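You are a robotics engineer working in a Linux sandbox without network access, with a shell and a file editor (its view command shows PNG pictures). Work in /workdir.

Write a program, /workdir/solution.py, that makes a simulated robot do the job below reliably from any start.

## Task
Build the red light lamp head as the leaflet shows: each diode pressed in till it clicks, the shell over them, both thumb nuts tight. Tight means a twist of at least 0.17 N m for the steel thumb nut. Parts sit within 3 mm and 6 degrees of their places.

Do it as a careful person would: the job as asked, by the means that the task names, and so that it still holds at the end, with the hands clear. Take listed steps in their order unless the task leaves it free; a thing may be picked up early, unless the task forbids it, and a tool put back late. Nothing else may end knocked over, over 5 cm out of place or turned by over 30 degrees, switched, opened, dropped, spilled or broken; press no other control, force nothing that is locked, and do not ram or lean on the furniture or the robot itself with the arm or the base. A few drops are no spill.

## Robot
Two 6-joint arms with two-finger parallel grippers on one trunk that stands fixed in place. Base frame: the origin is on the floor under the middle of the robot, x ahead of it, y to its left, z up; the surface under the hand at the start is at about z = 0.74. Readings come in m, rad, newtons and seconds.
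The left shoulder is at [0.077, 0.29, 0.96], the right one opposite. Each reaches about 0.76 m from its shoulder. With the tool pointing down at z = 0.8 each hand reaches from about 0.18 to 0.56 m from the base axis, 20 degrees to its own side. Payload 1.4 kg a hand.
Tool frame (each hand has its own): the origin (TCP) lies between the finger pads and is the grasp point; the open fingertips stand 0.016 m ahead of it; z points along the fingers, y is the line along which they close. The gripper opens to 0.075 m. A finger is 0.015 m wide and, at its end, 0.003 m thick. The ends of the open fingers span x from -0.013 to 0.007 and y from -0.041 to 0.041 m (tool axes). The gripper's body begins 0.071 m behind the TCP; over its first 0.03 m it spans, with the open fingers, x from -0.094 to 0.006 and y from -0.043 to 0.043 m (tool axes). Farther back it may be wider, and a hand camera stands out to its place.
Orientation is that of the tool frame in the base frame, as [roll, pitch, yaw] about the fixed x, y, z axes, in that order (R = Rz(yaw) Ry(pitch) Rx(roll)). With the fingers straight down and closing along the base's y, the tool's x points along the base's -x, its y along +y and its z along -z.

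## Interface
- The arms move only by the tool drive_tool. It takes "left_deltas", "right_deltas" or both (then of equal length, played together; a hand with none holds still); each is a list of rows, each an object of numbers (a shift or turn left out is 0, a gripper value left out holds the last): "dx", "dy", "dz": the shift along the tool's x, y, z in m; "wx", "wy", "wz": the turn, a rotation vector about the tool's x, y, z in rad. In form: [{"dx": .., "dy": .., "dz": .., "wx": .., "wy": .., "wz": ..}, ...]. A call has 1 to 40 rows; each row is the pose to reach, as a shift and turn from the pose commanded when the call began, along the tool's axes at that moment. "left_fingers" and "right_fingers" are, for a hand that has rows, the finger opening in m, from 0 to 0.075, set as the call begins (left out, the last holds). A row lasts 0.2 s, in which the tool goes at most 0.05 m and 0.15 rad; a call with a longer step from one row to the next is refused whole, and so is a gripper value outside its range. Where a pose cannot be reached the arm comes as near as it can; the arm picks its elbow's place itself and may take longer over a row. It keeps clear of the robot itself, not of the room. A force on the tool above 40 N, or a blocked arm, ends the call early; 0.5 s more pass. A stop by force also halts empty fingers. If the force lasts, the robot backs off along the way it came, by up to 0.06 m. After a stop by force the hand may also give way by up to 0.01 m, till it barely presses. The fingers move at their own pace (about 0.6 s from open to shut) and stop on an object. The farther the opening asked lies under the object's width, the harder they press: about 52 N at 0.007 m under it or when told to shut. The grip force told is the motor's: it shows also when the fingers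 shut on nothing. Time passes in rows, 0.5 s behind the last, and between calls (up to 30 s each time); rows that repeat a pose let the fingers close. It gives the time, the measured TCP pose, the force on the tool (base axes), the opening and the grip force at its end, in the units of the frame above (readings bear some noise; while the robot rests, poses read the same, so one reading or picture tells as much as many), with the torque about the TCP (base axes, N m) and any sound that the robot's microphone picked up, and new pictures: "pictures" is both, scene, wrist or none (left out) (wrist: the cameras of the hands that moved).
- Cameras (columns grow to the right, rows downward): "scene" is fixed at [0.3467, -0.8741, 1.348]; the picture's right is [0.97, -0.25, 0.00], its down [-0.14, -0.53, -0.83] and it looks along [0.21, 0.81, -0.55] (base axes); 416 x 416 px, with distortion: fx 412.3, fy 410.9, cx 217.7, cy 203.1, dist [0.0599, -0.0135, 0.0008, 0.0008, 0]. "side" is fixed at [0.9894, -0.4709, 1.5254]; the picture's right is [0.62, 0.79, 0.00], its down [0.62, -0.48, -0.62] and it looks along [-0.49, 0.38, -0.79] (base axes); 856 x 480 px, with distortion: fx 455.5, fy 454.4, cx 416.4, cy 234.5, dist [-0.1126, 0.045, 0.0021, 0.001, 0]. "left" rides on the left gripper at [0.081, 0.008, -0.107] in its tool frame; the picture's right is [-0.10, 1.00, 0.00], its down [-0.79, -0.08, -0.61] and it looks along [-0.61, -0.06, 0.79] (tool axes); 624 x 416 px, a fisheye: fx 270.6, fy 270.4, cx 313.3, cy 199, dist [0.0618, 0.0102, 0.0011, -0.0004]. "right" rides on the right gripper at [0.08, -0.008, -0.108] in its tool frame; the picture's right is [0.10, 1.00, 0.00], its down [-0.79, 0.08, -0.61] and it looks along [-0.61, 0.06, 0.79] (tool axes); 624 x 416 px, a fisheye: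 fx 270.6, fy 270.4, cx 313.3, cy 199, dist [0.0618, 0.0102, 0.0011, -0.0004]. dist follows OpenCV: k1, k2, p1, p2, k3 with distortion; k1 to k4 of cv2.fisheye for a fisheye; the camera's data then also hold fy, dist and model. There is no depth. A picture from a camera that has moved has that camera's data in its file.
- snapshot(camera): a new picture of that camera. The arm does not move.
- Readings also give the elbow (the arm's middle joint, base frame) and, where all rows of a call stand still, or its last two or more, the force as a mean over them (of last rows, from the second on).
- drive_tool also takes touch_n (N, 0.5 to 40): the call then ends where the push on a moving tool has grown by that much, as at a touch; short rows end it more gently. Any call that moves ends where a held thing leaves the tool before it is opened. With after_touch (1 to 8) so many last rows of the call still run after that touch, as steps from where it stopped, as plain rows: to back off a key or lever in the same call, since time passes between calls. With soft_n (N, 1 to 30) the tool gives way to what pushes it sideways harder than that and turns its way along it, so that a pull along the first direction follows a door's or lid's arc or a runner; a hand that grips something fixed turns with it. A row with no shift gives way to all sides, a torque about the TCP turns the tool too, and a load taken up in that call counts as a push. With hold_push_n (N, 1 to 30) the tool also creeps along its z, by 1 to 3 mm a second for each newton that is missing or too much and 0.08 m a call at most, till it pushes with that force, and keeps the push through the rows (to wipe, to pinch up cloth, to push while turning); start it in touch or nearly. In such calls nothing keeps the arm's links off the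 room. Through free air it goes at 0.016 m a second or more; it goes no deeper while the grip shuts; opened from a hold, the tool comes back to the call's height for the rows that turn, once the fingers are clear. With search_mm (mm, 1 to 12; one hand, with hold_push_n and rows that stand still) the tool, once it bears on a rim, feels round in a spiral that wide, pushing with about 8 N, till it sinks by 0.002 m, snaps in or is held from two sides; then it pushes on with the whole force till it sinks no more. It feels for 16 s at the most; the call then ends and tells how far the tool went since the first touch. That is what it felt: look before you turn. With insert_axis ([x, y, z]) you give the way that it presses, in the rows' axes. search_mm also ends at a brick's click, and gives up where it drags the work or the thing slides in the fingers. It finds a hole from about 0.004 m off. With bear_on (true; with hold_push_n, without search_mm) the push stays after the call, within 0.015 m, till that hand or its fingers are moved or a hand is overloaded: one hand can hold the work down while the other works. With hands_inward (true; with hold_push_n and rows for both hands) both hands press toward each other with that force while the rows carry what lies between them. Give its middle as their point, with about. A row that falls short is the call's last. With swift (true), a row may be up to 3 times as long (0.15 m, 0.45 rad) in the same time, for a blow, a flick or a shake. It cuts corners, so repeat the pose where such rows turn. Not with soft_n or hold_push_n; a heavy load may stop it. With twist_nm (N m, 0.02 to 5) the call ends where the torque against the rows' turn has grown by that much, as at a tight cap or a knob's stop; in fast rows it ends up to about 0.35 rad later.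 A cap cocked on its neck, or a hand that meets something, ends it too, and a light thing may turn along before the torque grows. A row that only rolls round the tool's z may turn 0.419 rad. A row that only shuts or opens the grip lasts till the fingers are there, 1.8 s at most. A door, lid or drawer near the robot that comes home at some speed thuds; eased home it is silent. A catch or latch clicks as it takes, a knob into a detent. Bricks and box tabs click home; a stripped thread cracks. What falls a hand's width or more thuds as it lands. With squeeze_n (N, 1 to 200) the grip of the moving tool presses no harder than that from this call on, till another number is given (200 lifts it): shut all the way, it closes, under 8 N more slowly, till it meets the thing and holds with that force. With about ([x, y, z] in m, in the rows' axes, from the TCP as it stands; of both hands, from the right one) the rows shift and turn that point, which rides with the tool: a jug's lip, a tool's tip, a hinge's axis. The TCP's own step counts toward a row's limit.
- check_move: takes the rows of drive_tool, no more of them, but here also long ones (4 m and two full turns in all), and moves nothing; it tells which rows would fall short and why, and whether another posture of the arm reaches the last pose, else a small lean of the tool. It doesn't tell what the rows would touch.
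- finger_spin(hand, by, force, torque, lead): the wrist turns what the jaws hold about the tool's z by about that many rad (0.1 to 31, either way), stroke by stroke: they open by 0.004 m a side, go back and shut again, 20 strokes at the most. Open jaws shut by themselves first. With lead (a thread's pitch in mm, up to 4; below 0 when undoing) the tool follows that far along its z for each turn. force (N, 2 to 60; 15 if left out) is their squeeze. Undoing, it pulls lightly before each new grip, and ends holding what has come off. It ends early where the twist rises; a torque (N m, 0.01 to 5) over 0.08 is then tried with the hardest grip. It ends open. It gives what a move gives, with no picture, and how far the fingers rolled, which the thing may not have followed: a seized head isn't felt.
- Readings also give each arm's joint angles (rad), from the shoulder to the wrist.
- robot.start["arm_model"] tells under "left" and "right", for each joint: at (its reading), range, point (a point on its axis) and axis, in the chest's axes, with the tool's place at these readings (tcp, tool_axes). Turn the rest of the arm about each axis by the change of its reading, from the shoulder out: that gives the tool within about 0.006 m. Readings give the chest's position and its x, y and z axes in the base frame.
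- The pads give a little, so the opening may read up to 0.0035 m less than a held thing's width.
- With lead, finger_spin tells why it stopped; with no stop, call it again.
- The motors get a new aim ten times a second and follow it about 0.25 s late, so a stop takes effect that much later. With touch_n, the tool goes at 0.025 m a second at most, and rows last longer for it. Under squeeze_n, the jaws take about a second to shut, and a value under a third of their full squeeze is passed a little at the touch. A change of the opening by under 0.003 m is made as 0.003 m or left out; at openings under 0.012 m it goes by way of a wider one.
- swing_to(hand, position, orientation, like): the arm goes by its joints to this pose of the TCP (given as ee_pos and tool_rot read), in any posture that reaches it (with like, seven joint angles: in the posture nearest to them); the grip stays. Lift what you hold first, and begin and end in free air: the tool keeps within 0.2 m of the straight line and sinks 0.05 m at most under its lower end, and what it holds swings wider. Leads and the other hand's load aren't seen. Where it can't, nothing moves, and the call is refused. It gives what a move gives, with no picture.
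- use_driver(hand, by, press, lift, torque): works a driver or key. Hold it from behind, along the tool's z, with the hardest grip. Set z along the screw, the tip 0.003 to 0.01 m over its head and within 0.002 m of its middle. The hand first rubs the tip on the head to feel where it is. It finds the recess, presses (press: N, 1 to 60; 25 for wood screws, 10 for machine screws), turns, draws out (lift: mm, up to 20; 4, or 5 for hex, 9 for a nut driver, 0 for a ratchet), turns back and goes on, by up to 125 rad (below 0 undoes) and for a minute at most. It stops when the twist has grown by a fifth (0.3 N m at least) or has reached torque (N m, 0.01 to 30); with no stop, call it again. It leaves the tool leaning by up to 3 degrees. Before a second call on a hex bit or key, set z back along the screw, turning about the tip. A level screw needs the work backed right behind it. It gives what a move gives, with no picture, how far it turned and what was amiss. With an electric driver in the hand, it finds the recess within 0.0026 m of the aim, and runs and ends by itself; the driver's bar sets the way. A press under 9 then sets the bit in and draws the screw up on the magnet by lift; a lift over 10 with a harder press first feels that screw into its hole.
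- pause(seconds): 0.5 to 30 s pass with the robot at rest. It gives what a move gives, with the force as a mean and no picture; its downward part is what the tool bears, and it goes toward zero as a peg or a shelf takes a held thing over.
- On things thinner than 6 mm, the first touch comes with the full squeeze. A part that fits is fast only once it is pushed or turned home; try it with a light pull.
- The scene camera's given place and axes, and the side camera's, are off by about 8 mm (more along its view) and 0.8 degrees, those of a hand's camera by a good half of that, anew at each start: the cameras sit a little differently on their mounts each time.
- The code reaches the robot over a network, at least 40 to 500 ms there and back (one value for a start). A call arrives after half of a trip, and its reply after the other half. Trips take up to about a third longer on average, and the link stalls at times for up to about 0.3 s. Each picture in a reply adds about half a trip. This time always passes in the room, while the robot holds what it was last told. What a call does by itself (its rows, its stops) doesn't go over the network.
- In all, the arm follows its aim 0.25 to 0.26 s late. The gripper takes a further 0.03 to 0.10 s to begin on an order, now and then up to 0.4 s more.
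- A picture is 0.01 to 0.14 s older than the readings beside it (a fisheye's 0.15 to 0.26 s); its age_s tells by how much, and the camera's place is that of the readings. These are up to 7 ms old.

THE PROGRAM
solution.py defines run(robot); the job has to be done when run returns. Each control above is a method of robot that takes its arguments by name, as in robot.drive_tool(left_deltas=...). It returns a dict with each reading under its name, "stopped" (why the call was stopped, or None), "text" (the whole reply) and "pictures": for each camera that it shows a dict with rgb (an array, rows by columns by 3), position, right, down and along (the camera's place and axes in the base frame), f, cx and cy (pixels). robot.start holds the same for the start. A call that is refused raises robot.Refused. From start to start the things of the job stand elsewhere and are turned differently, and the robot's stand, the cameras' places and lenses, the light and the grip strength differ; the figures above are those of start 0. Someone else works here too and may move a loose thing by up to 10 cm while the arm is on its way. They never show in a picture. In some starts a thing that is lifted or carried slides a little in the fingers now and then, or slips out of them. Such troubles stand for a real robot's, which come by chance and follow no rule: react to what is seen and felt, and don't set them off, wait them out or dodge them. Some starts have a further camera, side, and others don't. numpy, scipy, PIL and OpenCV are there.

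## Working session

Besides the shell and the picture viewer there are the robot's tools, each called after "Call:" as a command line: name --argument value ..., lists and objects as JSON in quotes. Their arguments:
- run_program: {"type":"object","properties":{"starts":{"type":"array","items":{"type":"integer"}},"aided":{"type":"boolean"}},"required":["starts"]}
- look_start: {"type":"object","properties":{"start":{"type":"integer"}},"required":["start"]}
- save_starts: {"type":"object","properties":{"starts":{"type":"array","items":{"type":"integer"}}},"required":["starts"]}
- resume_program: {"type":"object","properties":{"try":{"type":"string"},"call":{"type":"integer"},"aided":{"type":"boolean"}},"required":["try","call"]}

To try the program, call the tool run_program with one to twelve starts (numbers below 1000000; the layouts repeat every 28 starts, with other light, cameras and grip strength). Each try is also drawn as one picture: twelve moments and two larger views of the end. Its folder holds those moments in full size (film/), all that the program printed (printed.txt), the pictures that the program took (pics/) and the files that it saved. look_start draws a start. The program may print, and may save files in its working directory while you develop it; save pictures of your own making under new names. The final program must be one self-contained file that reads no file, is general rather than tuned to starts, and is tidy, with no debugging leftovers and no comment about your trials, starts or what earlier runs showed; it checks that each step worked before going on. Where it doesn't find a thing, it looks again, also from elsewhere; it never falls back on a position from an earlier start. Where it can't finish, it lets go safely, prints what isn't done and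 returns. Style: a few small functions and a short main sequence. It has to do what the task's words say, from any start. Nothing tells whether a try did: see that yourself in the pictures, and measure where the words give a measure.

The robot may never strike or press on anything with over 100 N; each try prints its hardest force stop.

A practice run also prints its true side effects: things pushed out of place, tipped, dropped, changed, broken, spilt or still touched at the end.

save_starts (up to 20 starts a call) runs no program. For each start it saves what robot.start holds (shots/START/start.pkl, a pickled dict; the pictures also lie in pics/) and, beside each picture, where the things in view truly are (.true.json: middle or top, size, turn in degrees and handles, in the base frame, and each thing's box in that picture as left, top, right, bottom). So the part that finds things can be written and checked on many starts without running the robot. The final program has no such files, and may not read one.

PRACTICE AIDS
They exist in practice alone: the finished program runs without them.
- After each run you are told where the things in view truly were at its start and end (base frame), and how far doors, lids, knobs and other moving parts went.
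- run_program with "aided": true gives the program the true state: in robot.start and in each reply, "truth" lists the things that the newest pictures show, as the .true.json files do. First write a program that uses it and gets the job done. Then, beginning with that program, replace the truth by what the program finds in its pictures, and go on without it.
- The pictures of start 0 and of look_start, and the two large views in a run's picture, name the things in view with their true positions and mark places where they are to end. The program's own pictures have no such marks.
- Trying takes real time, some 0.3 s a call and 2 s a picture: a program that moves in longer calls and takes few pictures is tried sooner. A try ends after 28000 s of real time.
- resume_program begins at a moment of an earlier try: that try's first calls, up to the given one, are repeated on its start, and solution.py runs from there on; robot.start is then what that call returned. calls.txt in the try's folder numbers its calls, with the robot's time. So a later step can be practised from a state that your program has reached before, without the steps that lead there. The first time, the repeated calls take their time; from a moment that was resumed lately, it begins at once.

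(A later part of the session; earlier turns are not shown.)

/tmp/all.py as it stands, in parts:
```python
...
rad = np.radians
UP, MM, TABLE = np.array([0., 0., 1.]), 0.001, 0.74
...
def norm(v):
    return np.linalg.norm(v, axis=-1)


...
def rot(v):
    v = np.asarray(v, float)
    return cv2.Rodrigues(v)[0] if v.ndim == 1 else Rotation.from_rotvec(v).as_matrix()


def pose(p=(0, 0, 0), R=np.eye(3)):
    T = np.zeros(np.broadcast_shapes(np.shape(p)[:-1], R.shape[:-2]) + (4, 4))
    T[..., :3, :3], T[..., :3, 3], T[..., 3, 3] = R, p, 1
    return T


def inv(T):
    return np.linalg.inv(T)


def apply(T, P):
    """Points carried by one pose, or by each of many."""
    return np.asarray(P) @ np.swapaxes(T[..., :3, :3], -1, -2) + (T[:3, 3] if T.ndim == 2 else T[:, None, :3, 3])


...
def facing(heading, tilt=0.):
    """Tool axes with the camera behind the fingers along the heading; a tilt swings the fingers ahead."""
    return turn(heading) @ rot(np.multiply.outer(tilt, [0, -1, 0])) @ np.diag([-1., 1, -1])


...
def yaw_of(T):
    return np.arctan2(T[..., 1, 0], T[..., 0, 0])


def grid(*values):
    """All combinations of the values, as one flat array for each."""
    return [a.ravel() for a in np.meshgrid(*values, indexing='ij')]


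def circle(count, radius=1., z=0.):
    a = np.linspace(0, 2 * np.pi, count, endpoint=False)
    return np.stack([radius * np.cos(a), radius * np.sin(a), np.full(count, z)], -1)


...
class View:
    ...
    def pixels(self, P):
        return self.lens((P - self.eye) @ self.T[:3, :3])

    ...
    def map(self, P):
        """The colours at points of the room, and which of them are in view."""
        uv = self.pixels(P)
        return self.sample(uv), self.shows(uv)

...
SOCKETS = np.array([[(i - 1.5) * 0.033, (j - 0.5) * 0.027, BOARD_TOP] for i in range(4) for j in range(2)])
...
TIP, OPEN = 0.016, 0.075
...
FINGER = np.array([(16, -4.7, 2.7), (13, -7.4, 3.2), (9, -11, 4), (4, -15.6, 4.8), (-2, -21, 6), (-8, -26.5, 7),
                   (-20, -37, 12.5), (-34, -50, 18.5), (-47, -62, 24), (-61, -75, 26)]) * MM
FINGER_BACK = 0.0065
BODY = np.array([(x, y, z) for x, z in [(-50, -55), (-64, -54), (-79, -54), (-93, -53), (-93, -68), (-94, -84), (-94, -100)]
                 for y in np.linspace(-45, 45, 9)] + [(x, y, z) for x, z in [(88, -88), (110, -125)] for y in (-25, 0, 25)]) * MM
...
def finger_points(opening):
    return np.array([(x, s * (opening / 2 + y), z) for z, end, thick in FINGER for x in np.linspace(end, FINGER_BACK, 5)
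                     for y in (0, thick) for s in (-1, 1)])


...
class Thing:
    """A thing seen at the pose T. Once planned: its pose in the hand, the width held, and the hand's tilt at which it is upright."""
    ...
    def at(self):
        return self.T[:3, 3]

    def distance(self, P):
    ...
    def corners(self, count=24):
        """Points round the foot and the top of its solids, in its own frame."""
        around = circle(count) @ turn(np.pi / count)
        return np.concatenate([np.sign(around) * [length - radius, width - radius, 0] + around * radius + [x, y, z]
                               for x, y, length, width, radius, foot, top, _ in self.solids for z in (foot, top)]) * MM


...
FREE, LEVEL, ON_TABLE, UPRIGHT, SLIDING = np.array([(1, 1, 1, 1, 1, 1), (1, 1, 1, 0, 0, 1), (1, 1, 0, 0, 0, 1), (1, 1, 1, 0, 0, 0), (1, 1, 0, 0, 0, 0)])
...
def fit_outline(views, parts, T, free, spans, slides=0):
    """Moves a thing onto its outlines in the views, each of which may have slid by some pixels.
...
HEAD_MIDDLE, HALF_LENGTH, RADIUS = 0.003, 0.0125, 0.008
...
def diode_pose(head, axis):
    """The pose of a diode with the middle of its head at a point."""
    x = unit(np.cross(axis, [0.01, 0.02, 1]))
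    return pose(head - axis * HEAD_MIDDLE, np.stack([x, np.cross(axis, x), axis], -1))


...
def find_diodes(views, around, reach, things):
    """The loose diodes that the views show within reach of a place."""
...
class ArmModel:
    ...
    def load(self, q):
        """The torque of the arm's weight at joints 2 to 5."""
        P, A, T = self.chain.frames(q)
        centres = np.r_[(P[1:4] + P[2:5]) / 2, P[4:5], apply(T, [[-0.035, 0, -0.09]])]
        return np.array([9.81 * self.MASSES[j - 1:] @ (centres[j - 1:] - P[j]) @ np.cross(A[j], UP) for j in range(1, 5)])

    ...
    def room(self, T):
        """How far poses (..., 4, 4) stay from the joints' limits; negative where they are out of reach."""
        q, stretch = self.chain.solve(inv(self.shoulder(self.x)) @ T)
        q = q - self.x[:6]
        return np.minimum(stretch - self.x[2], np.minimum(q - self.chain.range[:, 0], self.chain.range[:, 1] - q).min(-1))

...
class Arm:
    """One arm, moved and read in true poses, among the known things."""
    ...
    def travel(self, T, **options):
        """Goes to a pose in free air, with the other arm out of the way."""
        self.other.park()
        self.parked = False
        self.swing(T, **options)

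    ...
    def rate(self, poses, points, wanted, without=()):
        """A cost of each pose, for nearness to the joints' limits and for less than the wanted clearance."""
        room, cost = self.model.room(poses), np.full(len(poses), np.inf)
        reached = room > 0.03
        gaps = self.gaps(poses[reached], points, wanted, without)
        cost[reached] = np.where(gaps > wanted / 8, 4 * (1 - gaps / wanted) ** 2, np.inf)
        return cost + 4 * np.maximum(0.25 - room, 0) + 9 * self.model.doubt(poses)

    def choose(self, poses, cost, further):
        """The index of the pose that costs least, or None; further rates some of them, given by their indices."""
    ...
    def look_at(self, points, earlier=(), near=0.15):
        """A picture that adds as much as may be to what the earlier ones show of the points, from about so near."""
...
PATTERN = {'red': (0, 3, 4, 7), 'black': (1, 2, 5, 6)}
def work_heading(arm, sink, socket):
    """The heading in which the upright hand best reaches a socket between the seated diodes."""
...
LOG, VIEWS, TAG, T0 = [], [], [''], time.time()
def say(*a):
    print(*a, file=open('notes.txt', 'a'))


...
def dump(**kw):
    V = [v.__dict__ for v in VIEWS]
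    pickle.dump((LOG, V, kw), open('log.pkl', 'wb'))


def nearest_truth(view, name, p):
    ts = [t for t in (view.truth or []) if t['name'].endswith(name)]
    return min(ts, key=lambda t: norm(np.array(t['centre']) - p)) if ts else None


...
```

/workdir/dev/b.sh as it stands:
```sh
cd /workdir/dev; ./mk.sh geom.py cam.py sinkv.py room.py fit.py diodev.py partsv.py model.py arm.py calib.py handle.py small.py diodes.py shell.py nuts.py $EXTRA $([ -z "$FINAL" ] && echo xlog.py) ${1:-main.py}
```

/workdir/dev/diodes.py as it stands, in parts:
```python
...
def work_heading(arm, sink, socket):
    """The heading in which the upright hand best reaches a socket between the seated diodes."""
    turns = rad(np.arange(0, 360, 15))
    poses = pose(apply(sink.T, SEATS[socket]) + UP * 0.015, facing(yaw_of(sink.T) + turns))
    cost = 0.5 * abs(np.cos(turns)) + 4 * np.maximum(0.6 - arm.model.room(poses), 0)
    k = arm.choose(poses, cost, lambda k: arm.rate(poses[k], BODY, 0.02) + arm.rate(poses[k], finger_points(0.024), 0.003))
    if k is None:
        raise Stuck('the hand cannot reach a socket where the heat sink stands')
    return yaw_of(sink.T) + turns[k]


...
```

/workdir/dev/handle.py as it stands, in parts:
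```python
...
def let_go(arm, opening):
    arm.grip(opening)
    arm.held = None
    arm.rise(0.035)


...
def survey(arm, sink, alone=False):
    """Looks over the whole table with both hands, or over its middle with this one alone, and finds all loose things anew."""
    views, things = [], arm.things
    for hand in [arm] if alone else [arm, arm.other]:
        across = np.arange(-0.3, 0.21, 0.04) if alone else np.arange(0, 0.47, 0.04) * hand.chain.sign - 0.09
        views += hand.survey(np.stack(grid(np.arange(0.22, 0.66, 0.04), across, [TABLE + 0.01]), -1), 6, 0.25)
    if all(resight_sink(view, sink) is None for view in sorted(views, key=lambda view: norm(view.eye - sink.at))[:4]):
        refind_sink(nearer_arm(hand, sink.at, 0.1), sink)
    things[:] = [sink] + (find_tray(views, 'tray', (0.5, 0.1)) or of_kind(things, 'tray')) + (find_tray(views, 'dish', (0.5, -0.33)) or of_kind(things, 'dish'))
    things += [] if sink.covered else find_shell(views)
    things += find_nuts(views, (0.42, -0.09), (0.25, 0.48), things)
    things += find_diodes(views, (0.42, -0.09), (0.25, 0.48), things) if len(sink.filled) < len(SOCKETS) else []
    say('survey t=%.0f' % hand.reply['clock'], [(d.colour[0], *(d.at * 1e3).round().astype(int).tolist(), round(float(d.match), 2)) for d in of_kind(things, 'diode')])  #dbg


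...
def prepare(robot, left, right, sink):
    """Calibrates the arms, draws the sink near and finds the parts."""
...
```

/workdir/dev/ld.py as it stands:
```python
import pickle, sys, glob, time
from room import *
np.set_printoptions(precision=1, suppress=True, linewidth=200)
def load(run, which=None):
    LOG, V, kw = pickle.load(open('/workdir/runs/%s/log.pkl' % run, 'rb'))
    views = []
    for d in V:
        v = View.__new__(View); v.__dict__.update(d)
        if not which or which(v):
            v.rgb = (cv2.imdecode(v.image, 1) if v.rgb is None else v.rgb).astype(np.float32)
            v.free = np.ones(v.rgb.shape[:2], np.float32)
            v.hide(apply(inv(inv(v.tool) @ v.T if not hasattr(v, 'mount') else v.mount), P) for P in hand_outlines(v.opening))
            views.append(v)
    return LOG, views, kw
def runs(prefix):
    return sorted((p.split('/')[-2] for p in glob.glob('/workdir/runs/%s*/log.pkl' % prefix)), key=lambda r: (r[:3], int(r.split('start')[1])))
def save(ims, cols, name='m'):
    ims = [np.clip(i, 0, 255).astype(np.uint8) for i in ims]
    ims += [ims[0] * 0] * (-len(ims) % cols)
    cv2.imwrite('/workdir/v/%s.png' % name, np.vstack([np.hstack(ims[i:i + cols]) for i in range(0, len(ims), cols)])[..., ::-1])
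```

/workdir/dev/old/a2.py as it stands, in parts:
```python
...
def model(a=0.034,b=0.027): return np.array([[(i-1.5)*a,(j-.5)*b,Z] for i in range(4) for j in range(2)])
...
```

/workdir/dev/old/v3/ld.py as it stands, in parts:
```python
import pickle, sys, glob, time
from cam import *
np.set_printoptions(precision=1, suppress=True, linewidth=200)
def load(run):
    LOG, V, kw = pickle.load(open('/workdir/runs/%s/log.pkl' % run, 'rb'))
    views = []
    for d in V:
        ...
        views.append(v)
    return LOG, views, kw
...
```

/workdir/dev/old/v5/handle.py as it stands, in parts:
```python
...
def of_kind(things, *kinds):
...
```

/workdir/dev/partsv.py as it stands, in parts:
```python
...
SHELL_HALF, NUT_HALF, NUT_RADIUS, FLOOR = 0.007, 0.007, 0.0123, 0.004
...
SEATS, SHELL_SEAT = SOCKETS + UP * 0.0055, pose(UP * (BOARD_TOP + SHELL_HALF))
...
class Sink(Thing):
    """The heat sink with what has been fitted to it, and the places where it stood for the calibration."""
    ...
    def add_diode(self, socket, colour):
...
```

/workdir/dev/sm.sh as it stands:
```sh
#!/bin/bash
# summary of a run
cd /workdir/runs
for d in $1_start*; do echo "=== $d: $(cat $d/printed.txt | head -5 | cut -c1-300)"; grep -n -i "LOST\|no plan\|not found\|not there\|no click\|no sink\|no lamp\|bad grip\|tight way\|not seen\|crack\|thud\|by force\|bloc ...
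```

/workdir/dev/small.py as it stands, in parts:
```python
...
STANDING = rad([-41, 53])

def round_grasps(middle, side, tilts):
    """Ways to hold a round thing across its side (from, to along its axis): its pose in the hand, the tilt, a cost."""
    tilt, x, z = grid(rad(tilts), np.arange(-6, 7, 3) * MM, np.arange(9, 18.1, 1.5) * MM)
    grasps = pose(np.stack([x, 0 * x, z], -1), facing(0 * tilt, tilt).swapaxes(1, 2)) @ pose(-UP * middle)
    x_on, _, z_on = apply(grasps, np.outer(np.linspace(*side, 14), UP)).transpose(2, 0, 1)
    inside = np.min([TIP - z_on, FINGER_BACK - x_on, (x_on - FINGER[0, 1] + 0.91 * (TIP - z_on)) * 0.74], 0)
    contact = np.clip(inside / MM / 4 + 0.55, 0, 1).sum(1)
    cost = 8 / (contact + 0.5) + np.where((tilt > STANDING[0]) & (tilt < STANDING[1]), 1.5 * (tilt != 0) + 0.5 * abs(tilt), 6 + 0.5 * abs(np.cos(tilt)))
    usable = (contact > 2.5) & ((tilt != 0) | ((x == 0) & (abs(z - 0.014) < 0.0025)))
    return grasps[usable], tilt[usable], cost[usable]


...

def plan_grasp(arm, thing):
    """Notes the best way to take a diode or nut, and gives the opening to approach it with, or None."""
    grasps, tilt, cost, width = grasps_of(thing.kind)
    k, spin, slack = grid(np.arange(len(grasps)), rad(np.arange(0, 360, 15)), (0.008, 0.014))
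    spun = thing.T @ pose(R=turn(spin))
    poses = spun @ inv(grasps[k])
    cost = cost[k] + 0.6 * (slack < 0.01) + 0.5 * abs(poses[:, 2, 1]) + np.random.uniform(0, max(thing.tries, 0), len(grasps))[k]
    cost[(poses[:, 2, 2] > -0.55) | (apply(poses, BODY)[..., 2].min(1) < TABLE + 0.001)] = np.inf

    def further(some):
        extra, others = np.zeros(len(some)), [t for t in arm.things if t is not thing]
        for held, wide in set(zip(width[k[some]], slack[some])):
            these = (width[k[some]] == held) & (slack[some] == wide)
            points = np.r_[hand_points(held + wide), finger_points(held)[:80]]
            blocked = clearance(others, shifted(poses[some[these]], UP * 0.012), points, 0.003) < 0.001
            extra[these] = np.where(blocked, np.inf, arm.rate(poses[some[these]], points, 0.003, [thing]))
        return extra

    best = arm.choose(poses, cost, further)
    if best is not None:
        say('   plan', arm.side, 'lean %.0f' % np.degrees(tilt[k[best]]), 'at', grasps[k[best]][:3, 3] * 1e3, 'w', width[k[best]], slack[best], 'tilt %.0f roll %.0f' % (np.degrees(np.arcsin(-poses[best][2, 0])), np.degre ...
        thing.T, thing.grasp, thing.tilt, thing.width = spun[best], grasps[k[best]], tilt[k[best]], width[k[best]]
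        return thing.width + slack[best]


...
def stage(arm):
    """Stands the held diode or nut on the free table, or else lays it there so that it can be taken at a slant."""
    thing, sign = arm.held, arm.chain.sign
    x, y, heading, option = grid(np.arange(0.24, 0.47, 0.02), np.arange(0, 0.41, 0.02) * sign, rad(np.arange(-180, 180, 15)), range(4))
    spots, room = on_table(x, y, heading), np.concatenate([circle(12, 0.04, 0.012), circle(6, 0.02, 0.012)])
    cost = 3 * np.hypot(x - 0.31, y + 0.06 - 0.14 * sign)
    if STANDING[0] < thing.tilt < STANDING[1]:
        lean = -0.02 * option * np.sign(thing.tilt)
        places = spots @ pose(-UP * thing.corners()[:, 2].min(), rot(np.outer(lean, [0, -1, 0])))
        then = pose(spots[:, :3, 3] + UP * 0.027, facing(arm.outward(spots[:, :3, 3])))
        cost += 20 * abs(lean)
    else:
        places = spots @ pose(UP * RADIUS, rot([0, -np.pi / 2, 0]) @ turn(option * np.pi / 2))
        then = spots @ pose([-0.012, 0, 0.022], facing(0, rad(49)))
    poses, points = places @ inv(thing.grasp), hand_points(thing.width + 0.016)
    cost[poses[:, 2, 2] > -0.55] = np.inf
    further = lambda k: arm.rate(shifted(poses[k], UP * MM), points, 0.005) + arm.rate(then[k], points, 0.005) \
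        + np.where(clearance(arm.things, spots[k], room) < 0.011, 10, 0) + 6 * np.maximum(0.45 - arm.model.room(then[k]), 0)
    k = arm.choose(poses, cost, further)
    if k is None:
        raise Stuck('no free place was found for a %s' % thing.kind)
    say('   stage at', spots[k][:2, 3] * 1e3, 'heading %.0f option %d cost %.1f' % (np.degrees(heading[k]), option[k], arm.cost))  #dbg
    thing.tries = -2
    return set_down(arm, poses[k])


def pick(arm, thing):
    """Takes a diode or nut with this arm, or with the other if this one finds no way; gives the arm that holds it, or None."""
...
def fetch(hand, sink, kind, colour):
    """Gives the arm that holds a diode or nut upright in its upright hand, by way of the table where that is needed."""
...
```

```bash
cd /workdir; dev/sm.sh 036 | cut -c1-1300; tail -22 runs/036_start44/notes.txt | cut -c1-220
```

```text
=== 036_start37: 
5:survey t=114|15:survey t=264|136:DONE shell real 1170|152: no lamp 0.06|155: no lamp 0.17|158: no lamp 0.18|161: no lamp 0.18|166: no lamp 0.07|169: no lamp 0.18|172: no lamp 0.18|175: no lamp 0.17|178: no lamp 0.17|181: no lamp 0.18|206:DONE nut real 1892|208: not found [ 495.3 -378.3 751. ]|212:survey t=1594|290:DONE nut real 2717|
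=== 036_start38: 
5:survey t=68|15:survey t=223|100:survey t=793|124:DONE shell real 1040|189:DONE nut real 1730|247:DONE nut real 2303|
=== 036_start39: 
5:survey t=94|15:survey t=224|135:DONE shell real 1062|191:DONE nut real 1668|250:DONE nut real 2252|
=== 036_start40: 
6:survey t=61|17:survey t=193|32: not found [493.1 76. 745.6]|62:survey t=497|141:DONE shell real 1085|201:DONE nut real 1707|258:DONE nut real 2274|
=== 036_start41: 
7:survey t=67|17:survey t=215|78: not there|106: not found [299.3 101.6 752.6]|112:survey t=777|148:DONE shell real 1095|178: no lamp 0.44|212:DONE nut real 1786|269:DONE nut real 2400|
=== 036_start42: 
7:survey t=71|18:survey t=253|20: no plan left|21: no plan right|158:DONE shell real 1353|222:DONE nut real 2042|279:DONE nut real 2658|
=== 036_start43: 
7:survey t=97|18:survey t=235|21: not there|78:survey t=625|130: not found [523.9 88.4 752.9]|153:survey t=1112|177:DONE shell real 1353|239:DONE nut real 1981|295:DONE nut real 2489|
=== 036_start44: Not done: the hand cannot reach a socket where the heat sink stands. Still to fit: 1 diodes, 1 shell, 2 nuts.
6:survey t=108|16:survey t=251|110: not found [490.2 188.9 750.2]|116:survey t=934|
=== 036_start52: 
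6:survey t=101|16:survey t=235|18: no plan left|19: no plan right|67: no plan left|68: no plan right|75: no plan left|76: no plan right|77: nudged [ 1. -0.1 -0. ] [-9.5 2.1 1.9] tilt 0 [-2.4 0.3 3.5]|83: not found [270.9 100.1 767.7]|89:survey t=696|170:DONE shell real 1305|230:DONE nut real 1906|290:DONE nut real 2488|
=== 036_start56: Not done: no steel nut could be taken. Still to fit: 0 diodes, 0 shell, 1 nuts.
6:survey t=67|16:survey t=213|62: not found [356.4 35.9 785.1]|148:DONE shell real 1175|155: [t=1110.8 nut0] ['stopped in row 8 (right hand): the held thing left the tool']|157: LOST nut 0.0|161:survey t=1171|219:DONE nut real 1895|224:survey t=1606|227:survey t=1671|230:survey t=1738|233:survey t=1796|236:survey t=1858|239:survey t=1921|242:survey t=1980|245:survey t=2036|249:survey t=2096|252:survey t=2161|255:survey t=2231|258:survey t=2295|261:survey t=2359|265:survey t=2418|268:survey t=2482|271:survey t=2549|275:survey t=2608|278:survey t=2674|281:survey t=2738|284:survey t=2799|287:survey t=2864|290:survey t=2929|293:survey t=2998|296:survey t=3065|299:survey t=3126|302:survey t=3189|305:survey t=3257|308:survey t=3323|311:survey t=3382|314:survey t=3448|
   pressed again [-3.6  1.6 -5.2] F [ 2.6 -0.7 29.5]
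DONE 5 real 943
   not found [490.2 188.9 750.2]
tray 0.93 0.72 [497.7 102.8]
dish 0.88 0.76 [ 503.6 -318.7]
shell 0.80 [ 504.3 -291.1  751.2] [-0.3  0.6 57. ]
nut 0.54 0.75 [ 591.7 -361.8  751. ]
nut 0.50 0.88 [ 597.  -198.8  747. ]
survey t=934 [('b', 575, 225, 750, 1.02), ('r', 294, -78, 787, 0.51)]
d6 t=953 v133 black [574.3 228.2 749.7] tilt 90 az 17 m 0.88 tries 0 ('true', [2.3, 7.2, 1.7], 90)
   plan left lean 110 at [ 2.8  0.  11. ] w 0.016 0.014 tilt 20 roll -1 cost 6.8 of 7.0
   take: seen shift [-0.2 -1.1 -0.1] miss [-0.4 -0.2 -0.4  0.1  0.  -0.2] F [ 0.8 -0.1 -0.1]
   stage at [320. 120.] heading -105 option 2 cost 1.6
   down: miss [-0.4 -0.8 -0.5 -0.2 -0.1 -0.1] dz 0.6 F [0.  0.4 1.5]
d6 t=987 v136 black [320.5 119.1 748.5] tilt 90 az 75 m 0.80 tries -2 ('true', [2.5, 2.1, 0.5], 90)
   plan left lean -38 at [ 1.2  0.  14.4] w 0.016 0.014 tilt 52 roll -0 cost 2.6 of 2.7
   take: seen shift [ 0.4 -0.1 -0. ] miss [-0.3 -0.2 -0.1  0.1  0.2  0.3] F [0.5 0.2 0.8]
   stage at [320. 140.] heading -135 option 0 cost 0.4
   down: miss [ 0.  -0.3  0.4 -0.1  0.2  0.3] dz -0.3 F [ 0.8 -1.3 -0.5]
d6 t=1017 v139 black [320.3 140.4 753.1] tilt 0 az 0 m 0.88 tries -2 ('true', [2.3, 2.4, 0.1], 0)
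   plan left lean 0 at [ 0.  0. 15.] w 0.016 0.014 tilt -0 roll 0 cost 0.8 of 0.8
   take: seen shift [-0.  -0.1 -0. ] miss [-0.1 -0.6  0.2  0.2 -0.  -0.2] F [-0.2  0.8  0.6]
```

```bash
cd /workdir; n=$(grep -n "DONE nut" runs/036_start56/notes.txt | head -1 | cut -d: -f1); sed -n "$n,+60p" runs/036_start56/notes.txt | grep -v "^tray\|^dish" | cut -c1-200; sed -n 88,115p dev/partsv.py
```

```text
DONE nut real 1895
bench [300.2 -42.7 740. ] 56.73531624613718 0.3432519484202073
nut 0.36 0.19 [ 215.1 -136.5  747. ]
survey t=1606 []
survey t=1671 []
survey t=1738 []
survey t=1796 []
survey t=1858 []
survey t=1921 []
survey t=1980 []
survey t=2036 []
nut 0.25 0.27 [ 405.1 -207.1  747. ]
survey t=2096 []
survey t=2161 []
survey t=2231 []
survey t=2295 []
survey t=2359 []
nut 0.26 0.41 [ 405.4 -205.4  747. ]
survey t=2418 []
survey t=2482 []
survey t=2549 []
nut 0.27 0.26 [ 171.3 -438.3  747. ]
survey t=2608 []
survey t=2674 []


def find_nuts(views, around, reach, things):
    """The nuts that the views show, each by the dark hole in its even top."""
    planes, scores = [plane(on_table(*around), z + 2 * NUT_HALF, reach, MM) for z in (0, FLOOR)], []
    for P in planes:
        dots, count = 0, 0
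        for view in views:
            rgb, seen = view.map(P)
            light = cv2.GaussianBlur(np.log(bright(rgb) + 15), (0, 0), 1)
            ring = cv2.circle(np.zeros((15, 15), np.uint8), (7, 7), 7, 1)
            weight = cv2.erode(seen.astype(np.float32), disc(8)) * np.clip((0.38 - norm(P - view.eye)) / 0.1, 0, 1) * (unit(view.eye - P)[..., 2] > 0.5)
            dots, count = dots + cv2.dilate(np.clip(cv2.erode(light, ring) - light, 0, 0.6), disc(1)) * weight, count + weight
        scores.append(cv2.GaussianBlur(dots / (count + 0.2), (0, 0), 1))
    nuts, others = [], of_kind(things, 'sink', 'shell', 'tray')
    for k in peaks(np.max(scores, 0), 0.25, 20):
        p = planes[np.argmax(scores, 0)[k]][k] - UP * NUT_HALF
        if p[0] < LEAFLET_X - 0.015 and all(t.distance(p[None]) > 0.009 for t in others):
            showing = [view for view in views if view.map(p + circle(4, 0.006, NUT_HALF))[1].all()] or views
            T = fit_outline(showing, PARTS['nut'], pose(p), UPRIGHT, (3, 2))[1]
            T[2, 3] = TABLE + NUT_HALF + FLOOR * any(t.kind == 'dish' and t.distance(p[None]) < 0.0095 for t in things)
            match, T, _ = fit_outline(showing, PARTS['nut'], T, SLIDING, (2, 1.5, 1))
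            say('nut %.2f %.2f' % (np.max(scores, 0)[k], match), T[:3, 3] * 1e3)  #dbg
            nuts += [Thing('nut', T, 'steel')] * int(match > 0.45)
    return nuts
```

```bash
cd /workdir/dev; sed -n 1,88p partsv.py; sed -n 148,166p ../runs/036_start56/notes.txt | cut -c1-200; cat > /tmp/t.py <<'E'
import sys; sys.path.insert(0,'/workdir/dev')
from a28 import *
LOG,V,kw=pickle.load(open('/workdir/runs/036_start44/log.pkl','rb'))
sink=Sink(); sink.T=kw['S']; print(sink.at*1e3,np.degrees(yaw_of(sink.T)))
for c,ss in PATTERN.items():
    for s in ss:
        if s!=6: sink.add_diode(s,c)
print(apply(sink.T,SEATS)*1e3)
things=[sink]; left=Arm(R,'left',things); left.model.x=kw['models'][0]
print(work_heading(left,sink,6))
turns = rad(np.arange(0, 360, 15)); poses = pose(apply(sink.T, SEATS[6]) + UP * 0.015, facing(yaw_of(sink.T) + turns))
np.set_printoptions(precision=2)
print(left.model.room(poses)); print(left.rate(poses,BODY,.02)); print(left.rate(poses,finger_points(.024),.003))
E
python3 /tmp/t.py
```

```text
from diodev import *

# ---------------------------------------------------------------- the trays, the shell and the nuts in pictures

SHELL_HALF, NUT_HALF, NUT_RADIUS, FLOOR = 0.007, 0.007, 0.0123, 0.004
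STUDS = np.array([[-0.078, 0, 0.054], [0.078, 0, 0.054]])
SEATS, SHELL_SEAT = SOCKETS + UP * 0.0055, pose(UP * (BOARD_TOP + SHELL_HALF))
HOLDER = np.array([(x, y, 13) for x in (-69, -23, 23, 69) for y in (-23, 23)]) * MM


def grey(rgb):
    return rgb[..., 2] - 0.75 * rgb[..., 0]


def bright(rgb):
    return rgb.mean(-1)


def dark(rgb):
    return -rgb.mean(-1)


def holes(middles, radius):
    return [(middle + circle(16, radius), dark, 10) for middle in middles]


def top_edge(kind, shade):
    return Thing(kind, None).corners()[24:48], shade, 80


PARTS = {'tray': [top_edge('tray', bright)] + holes(HOLDER, 0.004),
         'dish': [top_edge('dish', lambda rgb: 2 * grey(rgb))],
         'shell': [top_edge('shell', bright)] + holes(SOCKETS * [1, 1, 0] + UP * SHELL_HALF, 0.0092) + holes(STUDS * [1, 1, 0] + UP * SHELL_HALF, 0.0034),
         'lamp': [top_edge('shell', bright)] + [(np.r_[circle(16, 0.0092, SHELL_HALF), HEAD[24:] - UP * MM] + [x, y, 0], dark, 10) for x, y, _ in SOCKETS],
         'nut': [(circle(16, 0.0027, NUT_HALF), dark, 16)]}


class Sink(Thing):
    """The heat sink with what has been fitted to it, and the places where it stood for the calibration."""

    def __init__(self):
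        super().__init__('sink', on_table(0.45, -0.1))
        board = np.stack(grid(*np.outer(BOARD_HALF, [-1, 1]), [BOARD_TOP, BOARD_TOP - BOARD_THICK]), -1)
        self.parts = [(board, lambda rgb: rgb[..., 1] - rgb[..., 0], 60)]
        self.filled, self.covered, self.tight, self.places = [], False, 0, []

    def add_diode(self, socket, colour):
        self.filled.append(socket)
        self.parts.append((HEAD + SEATS[socket], SHADES[colour], 14))
        self.solids.append((*SEATS[socket, :2] / MM, 8, 8, 8, 0, 45.5, 0))

    def add_shell(self):
        self.covered, self.parts = True, [(apply(SHELL_SEAT, points), shade, count) for points, shade, count in PARTS['lamp']]
        self.solids.append((0, 0, 95, 28, 0, 0, 41.5, 0))

    def add_nut(self, stud):
        self.tight += 1
        self.solids.append((*stud[:2] / MM, 12.3, 12.3, 12.3, 0, 55.5, 0))


def find_tray(views, kind, around):
    """The grey tray of the diodes or the blue one of the shell, in a list that is empty if it does not show."""
    patch = lambda rgb: np.clip(grey(rgb) / (rgb[..., 0] + 20) * 8 + 0.2, 0, 1)
    score, T = find_rectangle(views, patch, np.array(SOLIDS[kind][0][2:4]) * MM, 0.01, around, (0.15, 0.17))
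    match, T, _ = fit_outline(views, PARTS[kind], T, ON_TABLE, (6, 4, 3, 2))
    say(kind, '%.2f %.2f' % (score, match), T[:2, 3] * 1e3)  #dbg
    return [Thing(kind, T)] * int(score > 0.4 and match > 0.25)


def white(rgb):
    return np.clip((rgb.min(-1) / (np.percentile(rgb.min(-1), 98.5) + 1) - 0.6) * 5, 0, 1)


def fit_shell(views, T, parts='shell'):
    match, T, _ = fit_outline(views, PARTS[parts], T, LEVEL, (6, 4, 3))
    return fit_outline(views, PARTS[parts], T, FREE, (4, 3, 2, 1.5))[:2]


def find_shell(views):
    """The loose shell, in a list that is empty if it does not show."""
    found = []
    for z in (FLOOR + SHELL_HALF, 0.05):
        T = find_rectangle(views, white, BOARD_HALF, z + SHELL_HALF, (0.42, -0.22), (0.2, 0.3))[1]
        found.append(fit_shell(views, shifted(T, UP * z)))
    match, T = max(found, key=lambda f: f[0])
    say('shell %.2f' % match, T[:3, 3] * 1e3, T[:3, 2] * 57)  #dbg
    return [Thing('shell', T)] * int(match > 0.45)

DONE shell real 1175
bench [298.6 -41.1 740. ] 60.02999405702233 0.3432519484202073
nut 0.54 0.98 [ 479.4 -261.5  747. ]
nut0 t=1094 v140 steel [ 479.4 -261.5  747. ] tilt 0 az 0 m 1.00 tries 0 ('true', [-5.6, 0.5, 0.0], 0)
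   plan right lean 0 at [ 0.  0. 12.] w 0.0246 0.014 tilt -0 roll 0 cost 0.7 of 0.8
   take: seen shift [ 0.2 -1.3  0.3] miss [-0.2  0.1  0.9 -0.2 -0.2 -0.1] F [ 0.4  0.  -0.4]
   stage at [ 300. -200.] heading -15 option 2 cost 0.7
   [t=1110.8 nut0] ['stopped in row 8 (right hand): the held thing left the tool']
   travel missed [45.8 -1.7 61.9] [ 300.3 -200.1  778.1] [ 17.9  23.5 127.4  28.1  90.9  33.1]
   LOST nut 0.0
tray 0.94 0.64 [537.2  51.8]
dish 0.91 0.87 [ 544.5 -369.4]
nut 0.53 0.74 [ 583.1 -411.7  751. ]
survey t=1171 []
nut 0.54 0.98 [ 582.8 -412.6  751. ]
nut0 t=1187 v155 steel [ 582.8 -412.6  751. ] tilt 0 az 0 m 1.00 tries 0 ('true', [-4.2, -0.6, 0.0], 0)
   plan right lean 25 at [ 3.   0.  13.5] w 0.0246 0.014 tilt 25 roll 0 cost 2.5 of 2.6
   take: seen shift [0.2 0.2 0.1] miss [-0.5  0.3  0.3  0.  -0.1 -0.2] F [-1.6  0.7  0.1]
   stage at [ 300. -200.] heading 105 option 0 cost 0.3
[301. -39. 740.] -109.91912165772568
[[305.  12. 773.]
 [331.   3. 773.]
 [294. -19. 773.]
 [319. -28. 773.]
 [283. -50. 773.]
 [308. -59. 773.]
 [271. -81. 773.]
 [297. -90. 773.]]
-0.08585486923347463
[ 0.58  0.56  0.54  0.53  0.53  0.55  0.57  0.6   0.63  0.63  0.36  0.1  -0.18 -0.46 -0.75 -1.04 -0.83 -0.55 -0.26  0.02  0.29  0.55  0.65  0.62]
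[0.   0.   0.   0.   0.   0.49 1.39 1.07 1.33 1.17 0.16 0.61  inf  inf  inf  inf  inf  inf  inf  inf  inf  inf  inf 1.26]
[ inf 0.88  inf  inf  inf  inf 0.1  0.    inf  inf  inf 1.49  inf  inf  inf  inf  inf  inf  inf  inf 0.   0.   2.75  inf]
```

```bash
cd /workdir/dev; cat > a36.py <<'E'
from ld import *
import ld
P=np.array([.400,-.204,.752])
LOG,V,kw=load('036_start56',lambda v:1120<v.clock<1900 and norm(v.eye-P)<.3)
ims=[]
for v in V:
    if v.map(P+circle(4,.012))[1].all():
        u=v.pixels(P[None])[0]; r=.035*v.f[0]/norm(v.eye-P)
        M=np.array([[100/r,0,100-u[0]*100/r],[0,100/r,100-u[1]*100/r]]); im=cv2.warpAffine(v.rgb,M,(200,200),flags=cv2.INTER_CUBIC)
        cv2.putText(im,'%d %.0f'%(v.n,norm(v.eye-P)*1e3),(2,12),0,.4,(255,255,255)); ims.append(im*1.3)
print(len(ims), [t for t in V[-1].truth if 'nut' in t['name']])
# flat nuts for comparison
for run in ('036_start56','036_start37','035_start28','034_start5'):
    LOG,V,kw=load(run,lambda v:v.tag.startswith('nut') and v.clock<1800)
    n=0
    for v in V:
        for t in v.truth:
            P=np.array(t['centre'])
            if 'nut' in t['name'] and P[2]<.752 and norm(v.eye-P)<.2 and v.map(P+circle(4,.012))[1].all() and n<4:
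                u=v.pixels(P[None])[0]; r=.035*v.f[0]/norm(v.eye-P); n+=1
                M=np.array([[100/r,0,100-u[0]*100/r],[0,100/r,100-u[1]*100/r]]); ims.append(1.3*cv2.warpAffine(v.rgb,M,(200,200),flags=cv2.INTER_CUBIC))
save(ims[:16]+ims[-16:],8)
E
python3 a36.py
```

```text
15 [{'name': 'steel thumb nut', 'centre': [0.265, -0.109, 0.788], 'size': [0.025, 0.024, 0.014], 'yaw': -106.0, 'tilt': 0, 'foot_top_z': [0.781, 0.795]}, {'name': 'steel thumb nut', 'centre': [0.404, -0.204, 0.752], 'size': [0.025, 0.024, 0.014], 'yaw': -90.0, 'tilt': 90, 'foot_top_z': [0.735, 0.769]}]
```

View /workdir/v/m.png

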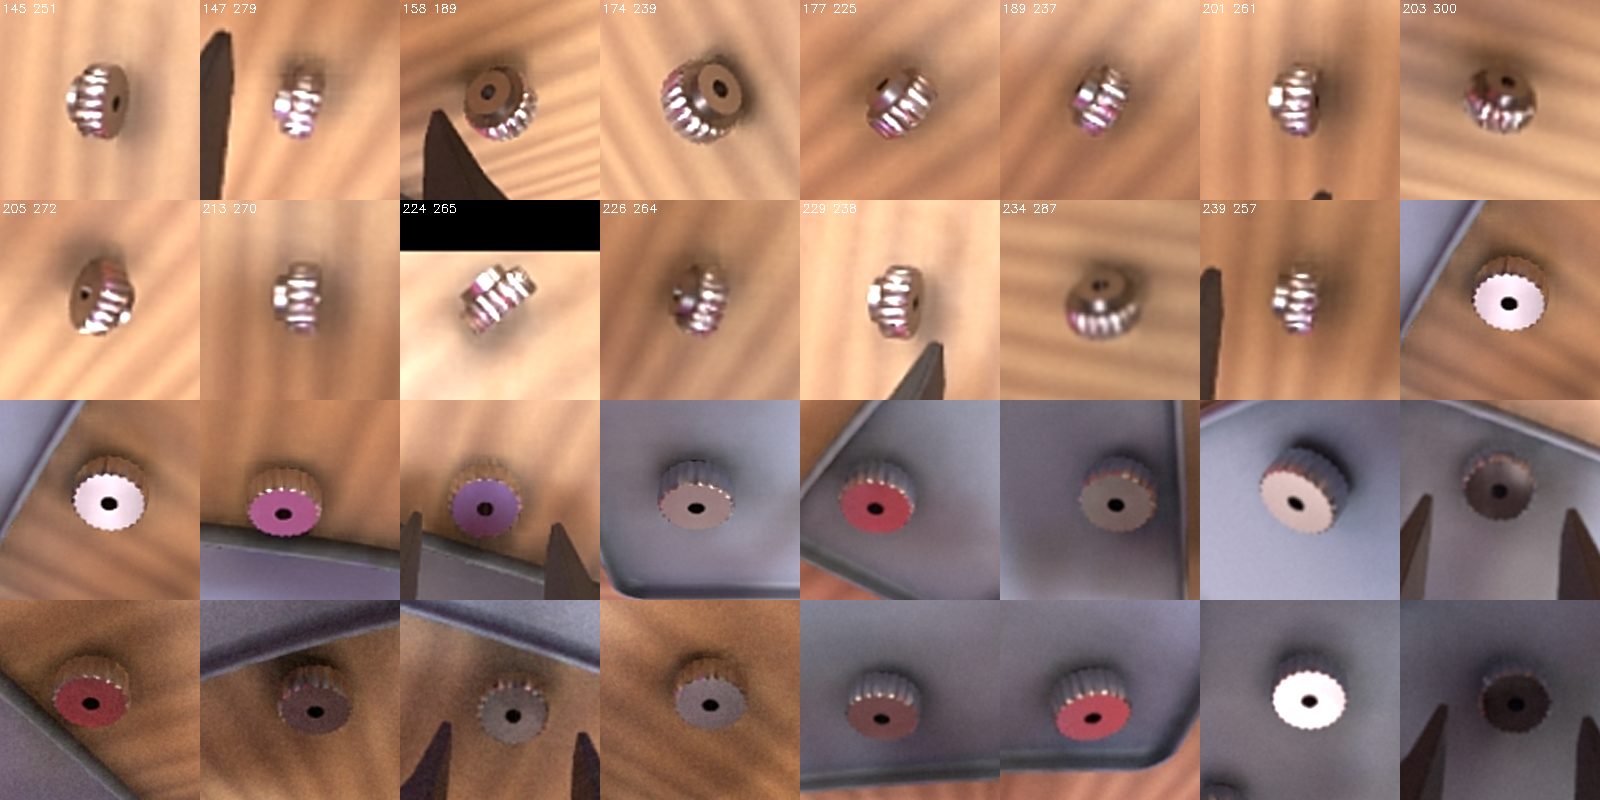

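```bash
cd /workdir/dev; cat > a37.py <<'E'
from ld import *
from partsv import *
import builtins; builtins.say=lambda *a:0
P=np.array([.400,-.204,.7523])
LOG,V,kw=load('036_start56',lambda v:1120<v.clock and norm(v.eye-P)<.24)
V=[v for v in V if v.map(P+circle(4,.016))[1].all()]
print(len(V))
pickle.dump(V,open('/tmp/rim.pkl','wb'))
def parts(zn=-2.5,rc=8): return [(np.r_[circle(24,.0123,.007),circle(24,.0123,zn*MM),circle(24,rc*MM,-.007)],lambda d:norm(d)*.8,40),(circle(16,.0027,.007),dark,8),(circle(16,.0027,-.007),dark,8)]
best=max((fit_outline(V,parts(),diode_pose(P+a*.003,a),FREE,(5,3,2,1.5)) for a in circle(12)),key=lambda f:f[0])
print(best[0],best[1][:3,3]*1e3,best[1][:3,2]*100)
T=best[1]; ims=[]
for v,sl in zip(V[:18],best[2]):
    u=v.pixels(T[None,:3,3])[0]+sl; r=.02*v.f[0]/norm(v.eye-P); S=140
    M=np.array([[S/r,0,S-u[0]*S/r],[0,S/r,S-u[1]*S/r]]); im=np.clip(1.3*cv2.warpAffine(v.rgb,M,(2*S,2*S),flags=cv2.INTER_CUBIC),0,255).astype(np.uint8)
    for C,c in ((circle(40,.0123,.007),(0,255,0)),(circle(40,.0123,-.0025),(0,255,255)),(circle(40,.008,-.007),(0,0,255))):
        for p in ((v.pixels(apply(T,C))+sl)@M[:,:2].T+M[:,2]).astype(int): cv2.circle(im,tuple(map(int,p)),1,c,-1)
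    ims.append(im)
save(ims,6)
E
python3 a37.py
```

```text
16
0.4186711123256144 [ 398.7 -204.   749.4] [100.    0.8   0.2]
```

View /workdir/v/m.png

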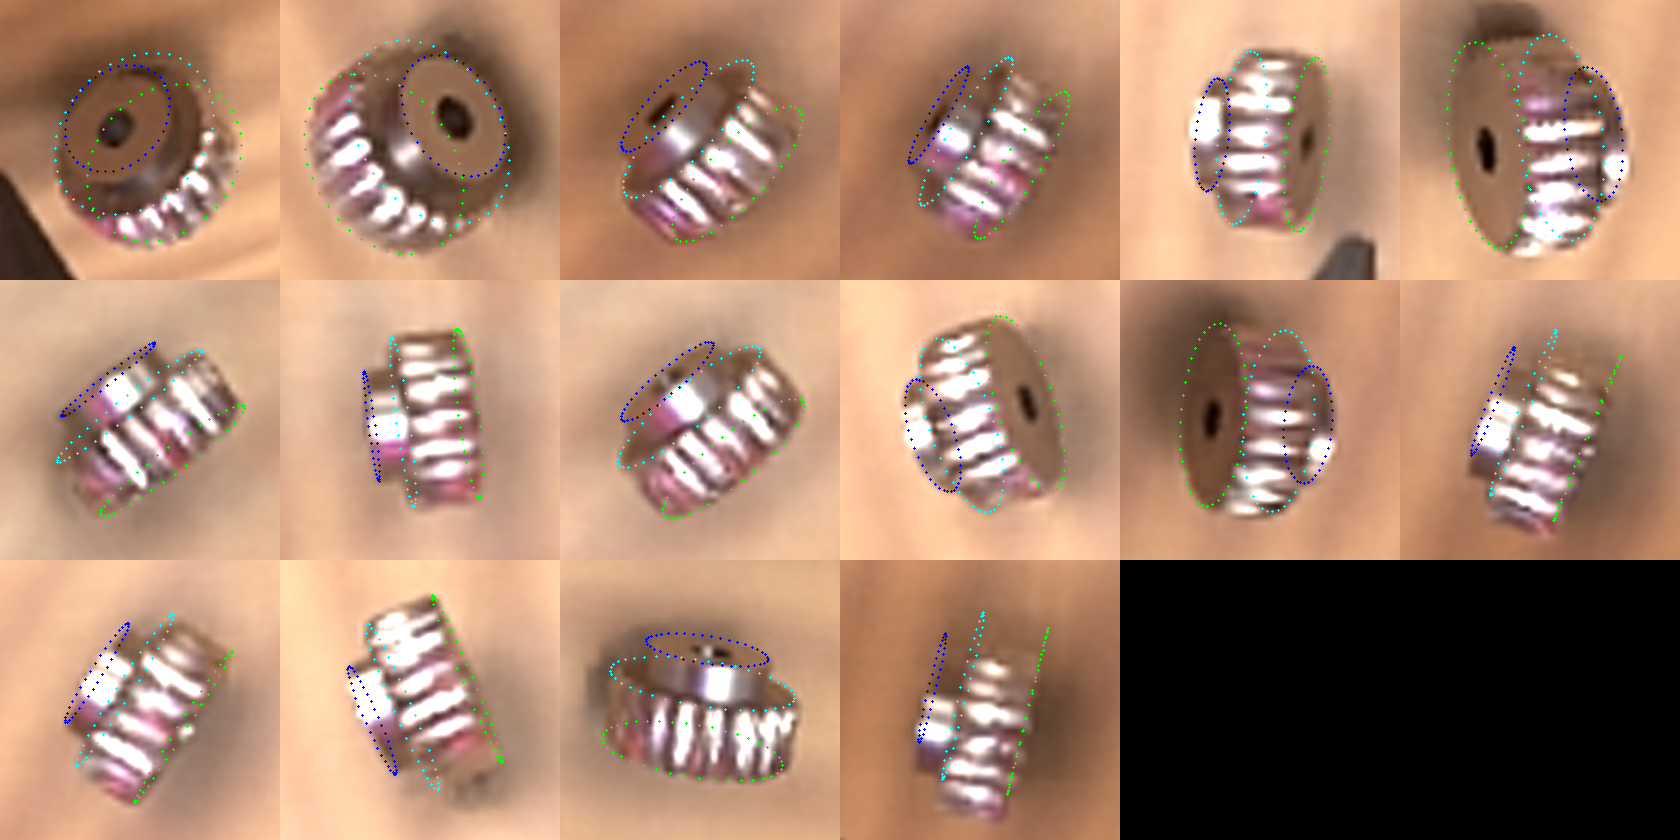

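```bash
cd /workdir/dev; mkdir -p old/v8; cp *.py old/v8/; python3 - <<'E'
s=open('small.py').read()
a=s.index('def round_grasps(');b=s.index('def plan_grasp(')
s=s[:a]+'''def round_grasps(middle, side, foot):
    """Ways to hold a round thing across its side (from, to along its axis): its pose in the hand, the tilt, a cost."""
    tilts = np.r_[-120:-55:10, -48:-35:2, -30:41:10, 44:55:3, 60:121:10]
    tilt, x, z = grid(rad(tilts), np.arange(-6, 7, 3) * MM, np.arange(9, 18.1, 1.5) * MM)
    grasps = pose(np.stack([x, 0 * x, z], -1), facing(0 * tilt, tilt).swapaxes(1, 2)) @ pose(-UP * middle)
    x_on, _, z_on = apply(grasps, np.outer(np.linspace(*side, 14), UP)).transpose(2, 0, 1)
    inside = np.min([TIP - z_on, FINGER_BACK - x_on, (x_on - FINGER[0, 1] + 0.91 * (TIP - z_on)) * 0.74], 0)
    contact, stands = np.clip(inside / MM / 4 + 0.55, 0, 1).sum(1), (tilt > STANDING[0]) & (tilt < STANDING[1])
    cost = 8 / (contact + 0.5) + np.where(stands, 1.5 * (tilt != 0) + 0.5 * abs(tilt), 6 + 0.5 * abs(np.cos(tilt)))
    usable = (contact > 2.5) & ((tilt != 0) | ((x == 0) & (abs(z - 0.014) < 0.0025)))
    usable &= ~stands | (apply(inv(grasps), finger_points(0))[..., 2].min(1) > foot + 0.002)
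    return grasps[usable], tilt[usable], cost[usable]


def grasps_of(kind):
    """Poses of a diode or nut in the hand, with the hand's tilt at which it is upright, a cost, and the width held."""
    if kind == 'nut':
        ways = round_grasps(0, (NUT_NECK, NUT_HALF), -NUT_HALF)
        return *ways, np.full(len(ways[0]), 2 * NUT_RADIUS)
    grasps, tilt, cost = round_grasps(HEAD_MIDDLE, (-0.005, 0.008), -HALF_LENGTH)
    ends = np.array([pose([x * MM, 0, z * MM], rot([s * np.pi / 2, 0, 0])) for x in (-2, 0, 2) for z in (11, 13) for s in (-1, 1)])
    ones = np.ones(len(ends))
    return np.r_[grasps, ends], np.r_[tilt, ones * np.pi], np.r_[cost, ones * 9], np.r_[2 * RADIUS + 0 * tilt, ones * 2 * HALF_LENGTH]


'''+s[b:]
s=s.replace("places = spots @ pose(UP * RADIUS, rot","places = spots @ pose(UP * thing.corners()[:, 0].max(), rot")
open('small.py','w').write(s)
s=open('partsv.py').read()
s=s.replace("SHELL_HALF, NUT_HALF, NUT_RADIUS, FLOOR = 0.007, 0.007, 0.0123, 0.004","SHELL_HALF, NUT_HALF, NUT_NECK, NUT_RADIUS, FLOOR = 0.007, 0.007, -0.0025, 0.0123, 0.004")
open('partsv.py','w').write(s)
s=open('diodes.py').read()
s=s.replace('''    k = arm.choose(poses, cost, lambda k: arm.rate(poses[k], BODY, 0.02) + arm.rate(poses[k], finger_points(0.024), 0.003))
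''','''    k = arm.choose(poses, cost, lambda k: arm.rate(poses[k], BODY, 0.02) + arm.rate(poses[k], finger_points(0.024), 0.003, of_kind(arm.things, 'diode')))
''')
open('diodes.py','w').write(s)
s=open('handle.py').read()
s=s.replace('''    things += find_diodes(views, (0.42, -0.09), (0.25, 0.48), things) if len(sink.filled) < len(SOCKETS) else []
''','''    missing = len(SOCKETS) - len(sink.filled)
    diodes = find_diodes(views, (0.42, -0.09), (0.25, 0.48), things) if missing else []
    aside = [d for d in diodes if sink.distance(d.at[None]) > 0.015]
    things += aside if len(aside) >= missing else diodes
''')
open('handle.py','w').write(s)
E
cat > x6.py <<'E'
from nuts import *

def truth_nut(view, p):
    return nearest_truth(view, 'nut', p)

def run(robot):
    global align
    np.random.seed(int(abs(robot.start['left_ft_force'][0]) * 100))
    sink = Sink(); things = [sink]
    left, right = Arm(robot, 'left', things), Arm(robot, 'right', things)
    left.other, right.other = right, left
    POSES = []
    try:
        prepare(robot, left, right, sink)
        TAG[0] = 'x'
        arm = fetch(right, sink, 'nut', 'steel'); nut = arm.held; stage(arm)
        real = align
        align = lambda view, parts, T, *a: (1, T)
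        nut.T = pose(nut.at, rot([np.pi, 0, 0]))
        for step in range(3):
            TAG[0] = 'x%d' % step
            n = len(VIEWS)
            for _ in range(2): arm.survey(nut.at + circle(5, 0.012), 3, 0.15)
            arm.survey(nut.at + circle(8, 0.1), 4, 0.25)
            POSES.append((n, len(VIEWS), nut.T.copy())); say(step, nut.T[:3, 3] * 1e3, nut.T[:3, 2] * 100, truth_nut(VIEWS[-5], nut.at))
            if step == 2: break
            nut.tries = 0
            holder = pick(arm, nut)
            if not holder: break
            stage(holder)
        align = real
        TAG[0] = 'y'
        things.remove(nut); things.append(Thing('diode', nut.T, 'none'))
        arm = fetch(right, sink, 'nut', 'steel')
        arm.travel(pose([0.38, -0.24 if sink.at[1] > -0.12 else 0.1, 0.8], facing(np.random.uniform(-1, 1), np.random.uniform(0.3, 0.8)) @ rot([np.random.uniform(-.5, .5), 0, 0])))
        let_go(arm, 0.05)
        v = arm.look_at(arm.T[:3, 3] * [1, 1, 0] + circle(8, .05, TABLE), (), 0.25)
        ts = [t for t in v.truth if 'nut' in t['name'] and norm(np.array(t['centre']) - nut.at) > 0.02]
        say('dropped', ts)
        if ts:
            TAG[0] = 'y1'
            for _ in range(2): arm.survey(np.array(ts[0]['centre']) + circle(5, 0.012), 3, 0.15)
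        TAG[0] = 'y2'
        survey(right, sink)
    except Stuck as e:
        print(e)
    finally:
        dump(S=sink.T, models=(left.model.x, right.model.x), poses=POSES, things=[(t.kind, t.T, t.colour) for t in things])
E
./b.sh x6.py; python3 - <<'E'
import sys; sys.path.insert(0,'/workdir/dev')
from a28 import *
g,t,c,w=grasps_of('nut'); np.set_printoptions(precision=1)
for a in np.unique(t): k=np.flatnonzero(t==a); i=k[c[k].argmin()]; print('%.0f'%np.degrees(a),len(k),g[i][:3,3]*1e3,'%.1f'%c[i],end=' | ')
print(len(grasps_of('diode')[0]))
E
```

```text
built 1917
-120 29 [-6.  0.  9.] 6.8 | -110 29 [-6.  0.  9.] 6.7 | -100 30 [-6.  0.  9.] 6.6 | -90 30 [-6.  0.  9.] 6.6 | -80 30 [-3.  0.  9.] 6.6 | -70 32 [-3.  0.  9.] 6.7 | -60 33 [-3.  0.  9.] 6.8 | -48 33 [-3.  0.  9.] 6.9 | -46 33 [-3.  0.  9.] 6.9 | -44 33 [-3.  0.  9.] 6.9 | -42 33 [-3.  0.  9.] 6.9 | -40 18 [-3.  0. 12.] 2.4 | -38 18 [-3.  0. 12.] 2.4 | -36 18 [-3.  0. 12.] 2.4 | -30 19 [-3.  0. 12.] 2.3 | -20 22 [-3.  0. 12.] 2.2 | -10 23 [-3.  0. 12.] 2.1 | 0 3 [ 0.  0. 12.] 0.6 | 10 22 [ 3.  0. 12.] 2.1 | 20 19 [ 3.  0. 12.] 2.2 | 30 14 [ 3.   0.  13.5] 2.3 | 40 14 [ 3.   0.  13.5] 2.4 | 44 12 [ 3.   0.  13.5] 2.5 | 47 12 [ 3.   0.  13.5] 2.5 | 50 13 [ 3.   0.  13.5] 2.5 | 53 33 [-6.  0.  9.] 6.9 | 60 32 [-3.  0.  9.] 6.8 | 70 32 [-3.  0.  9.] 6.7 | 80 29 [0. 0. 9.] 6.6 | 90 29 [0. 0. 9.] 6.6 | 100 29 [0. 0. 9.] 6.6 | 110 29 [0. 0. 9.] 6.7 | 120 28 [0. 0. 9.] 6.8 | 1023
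```

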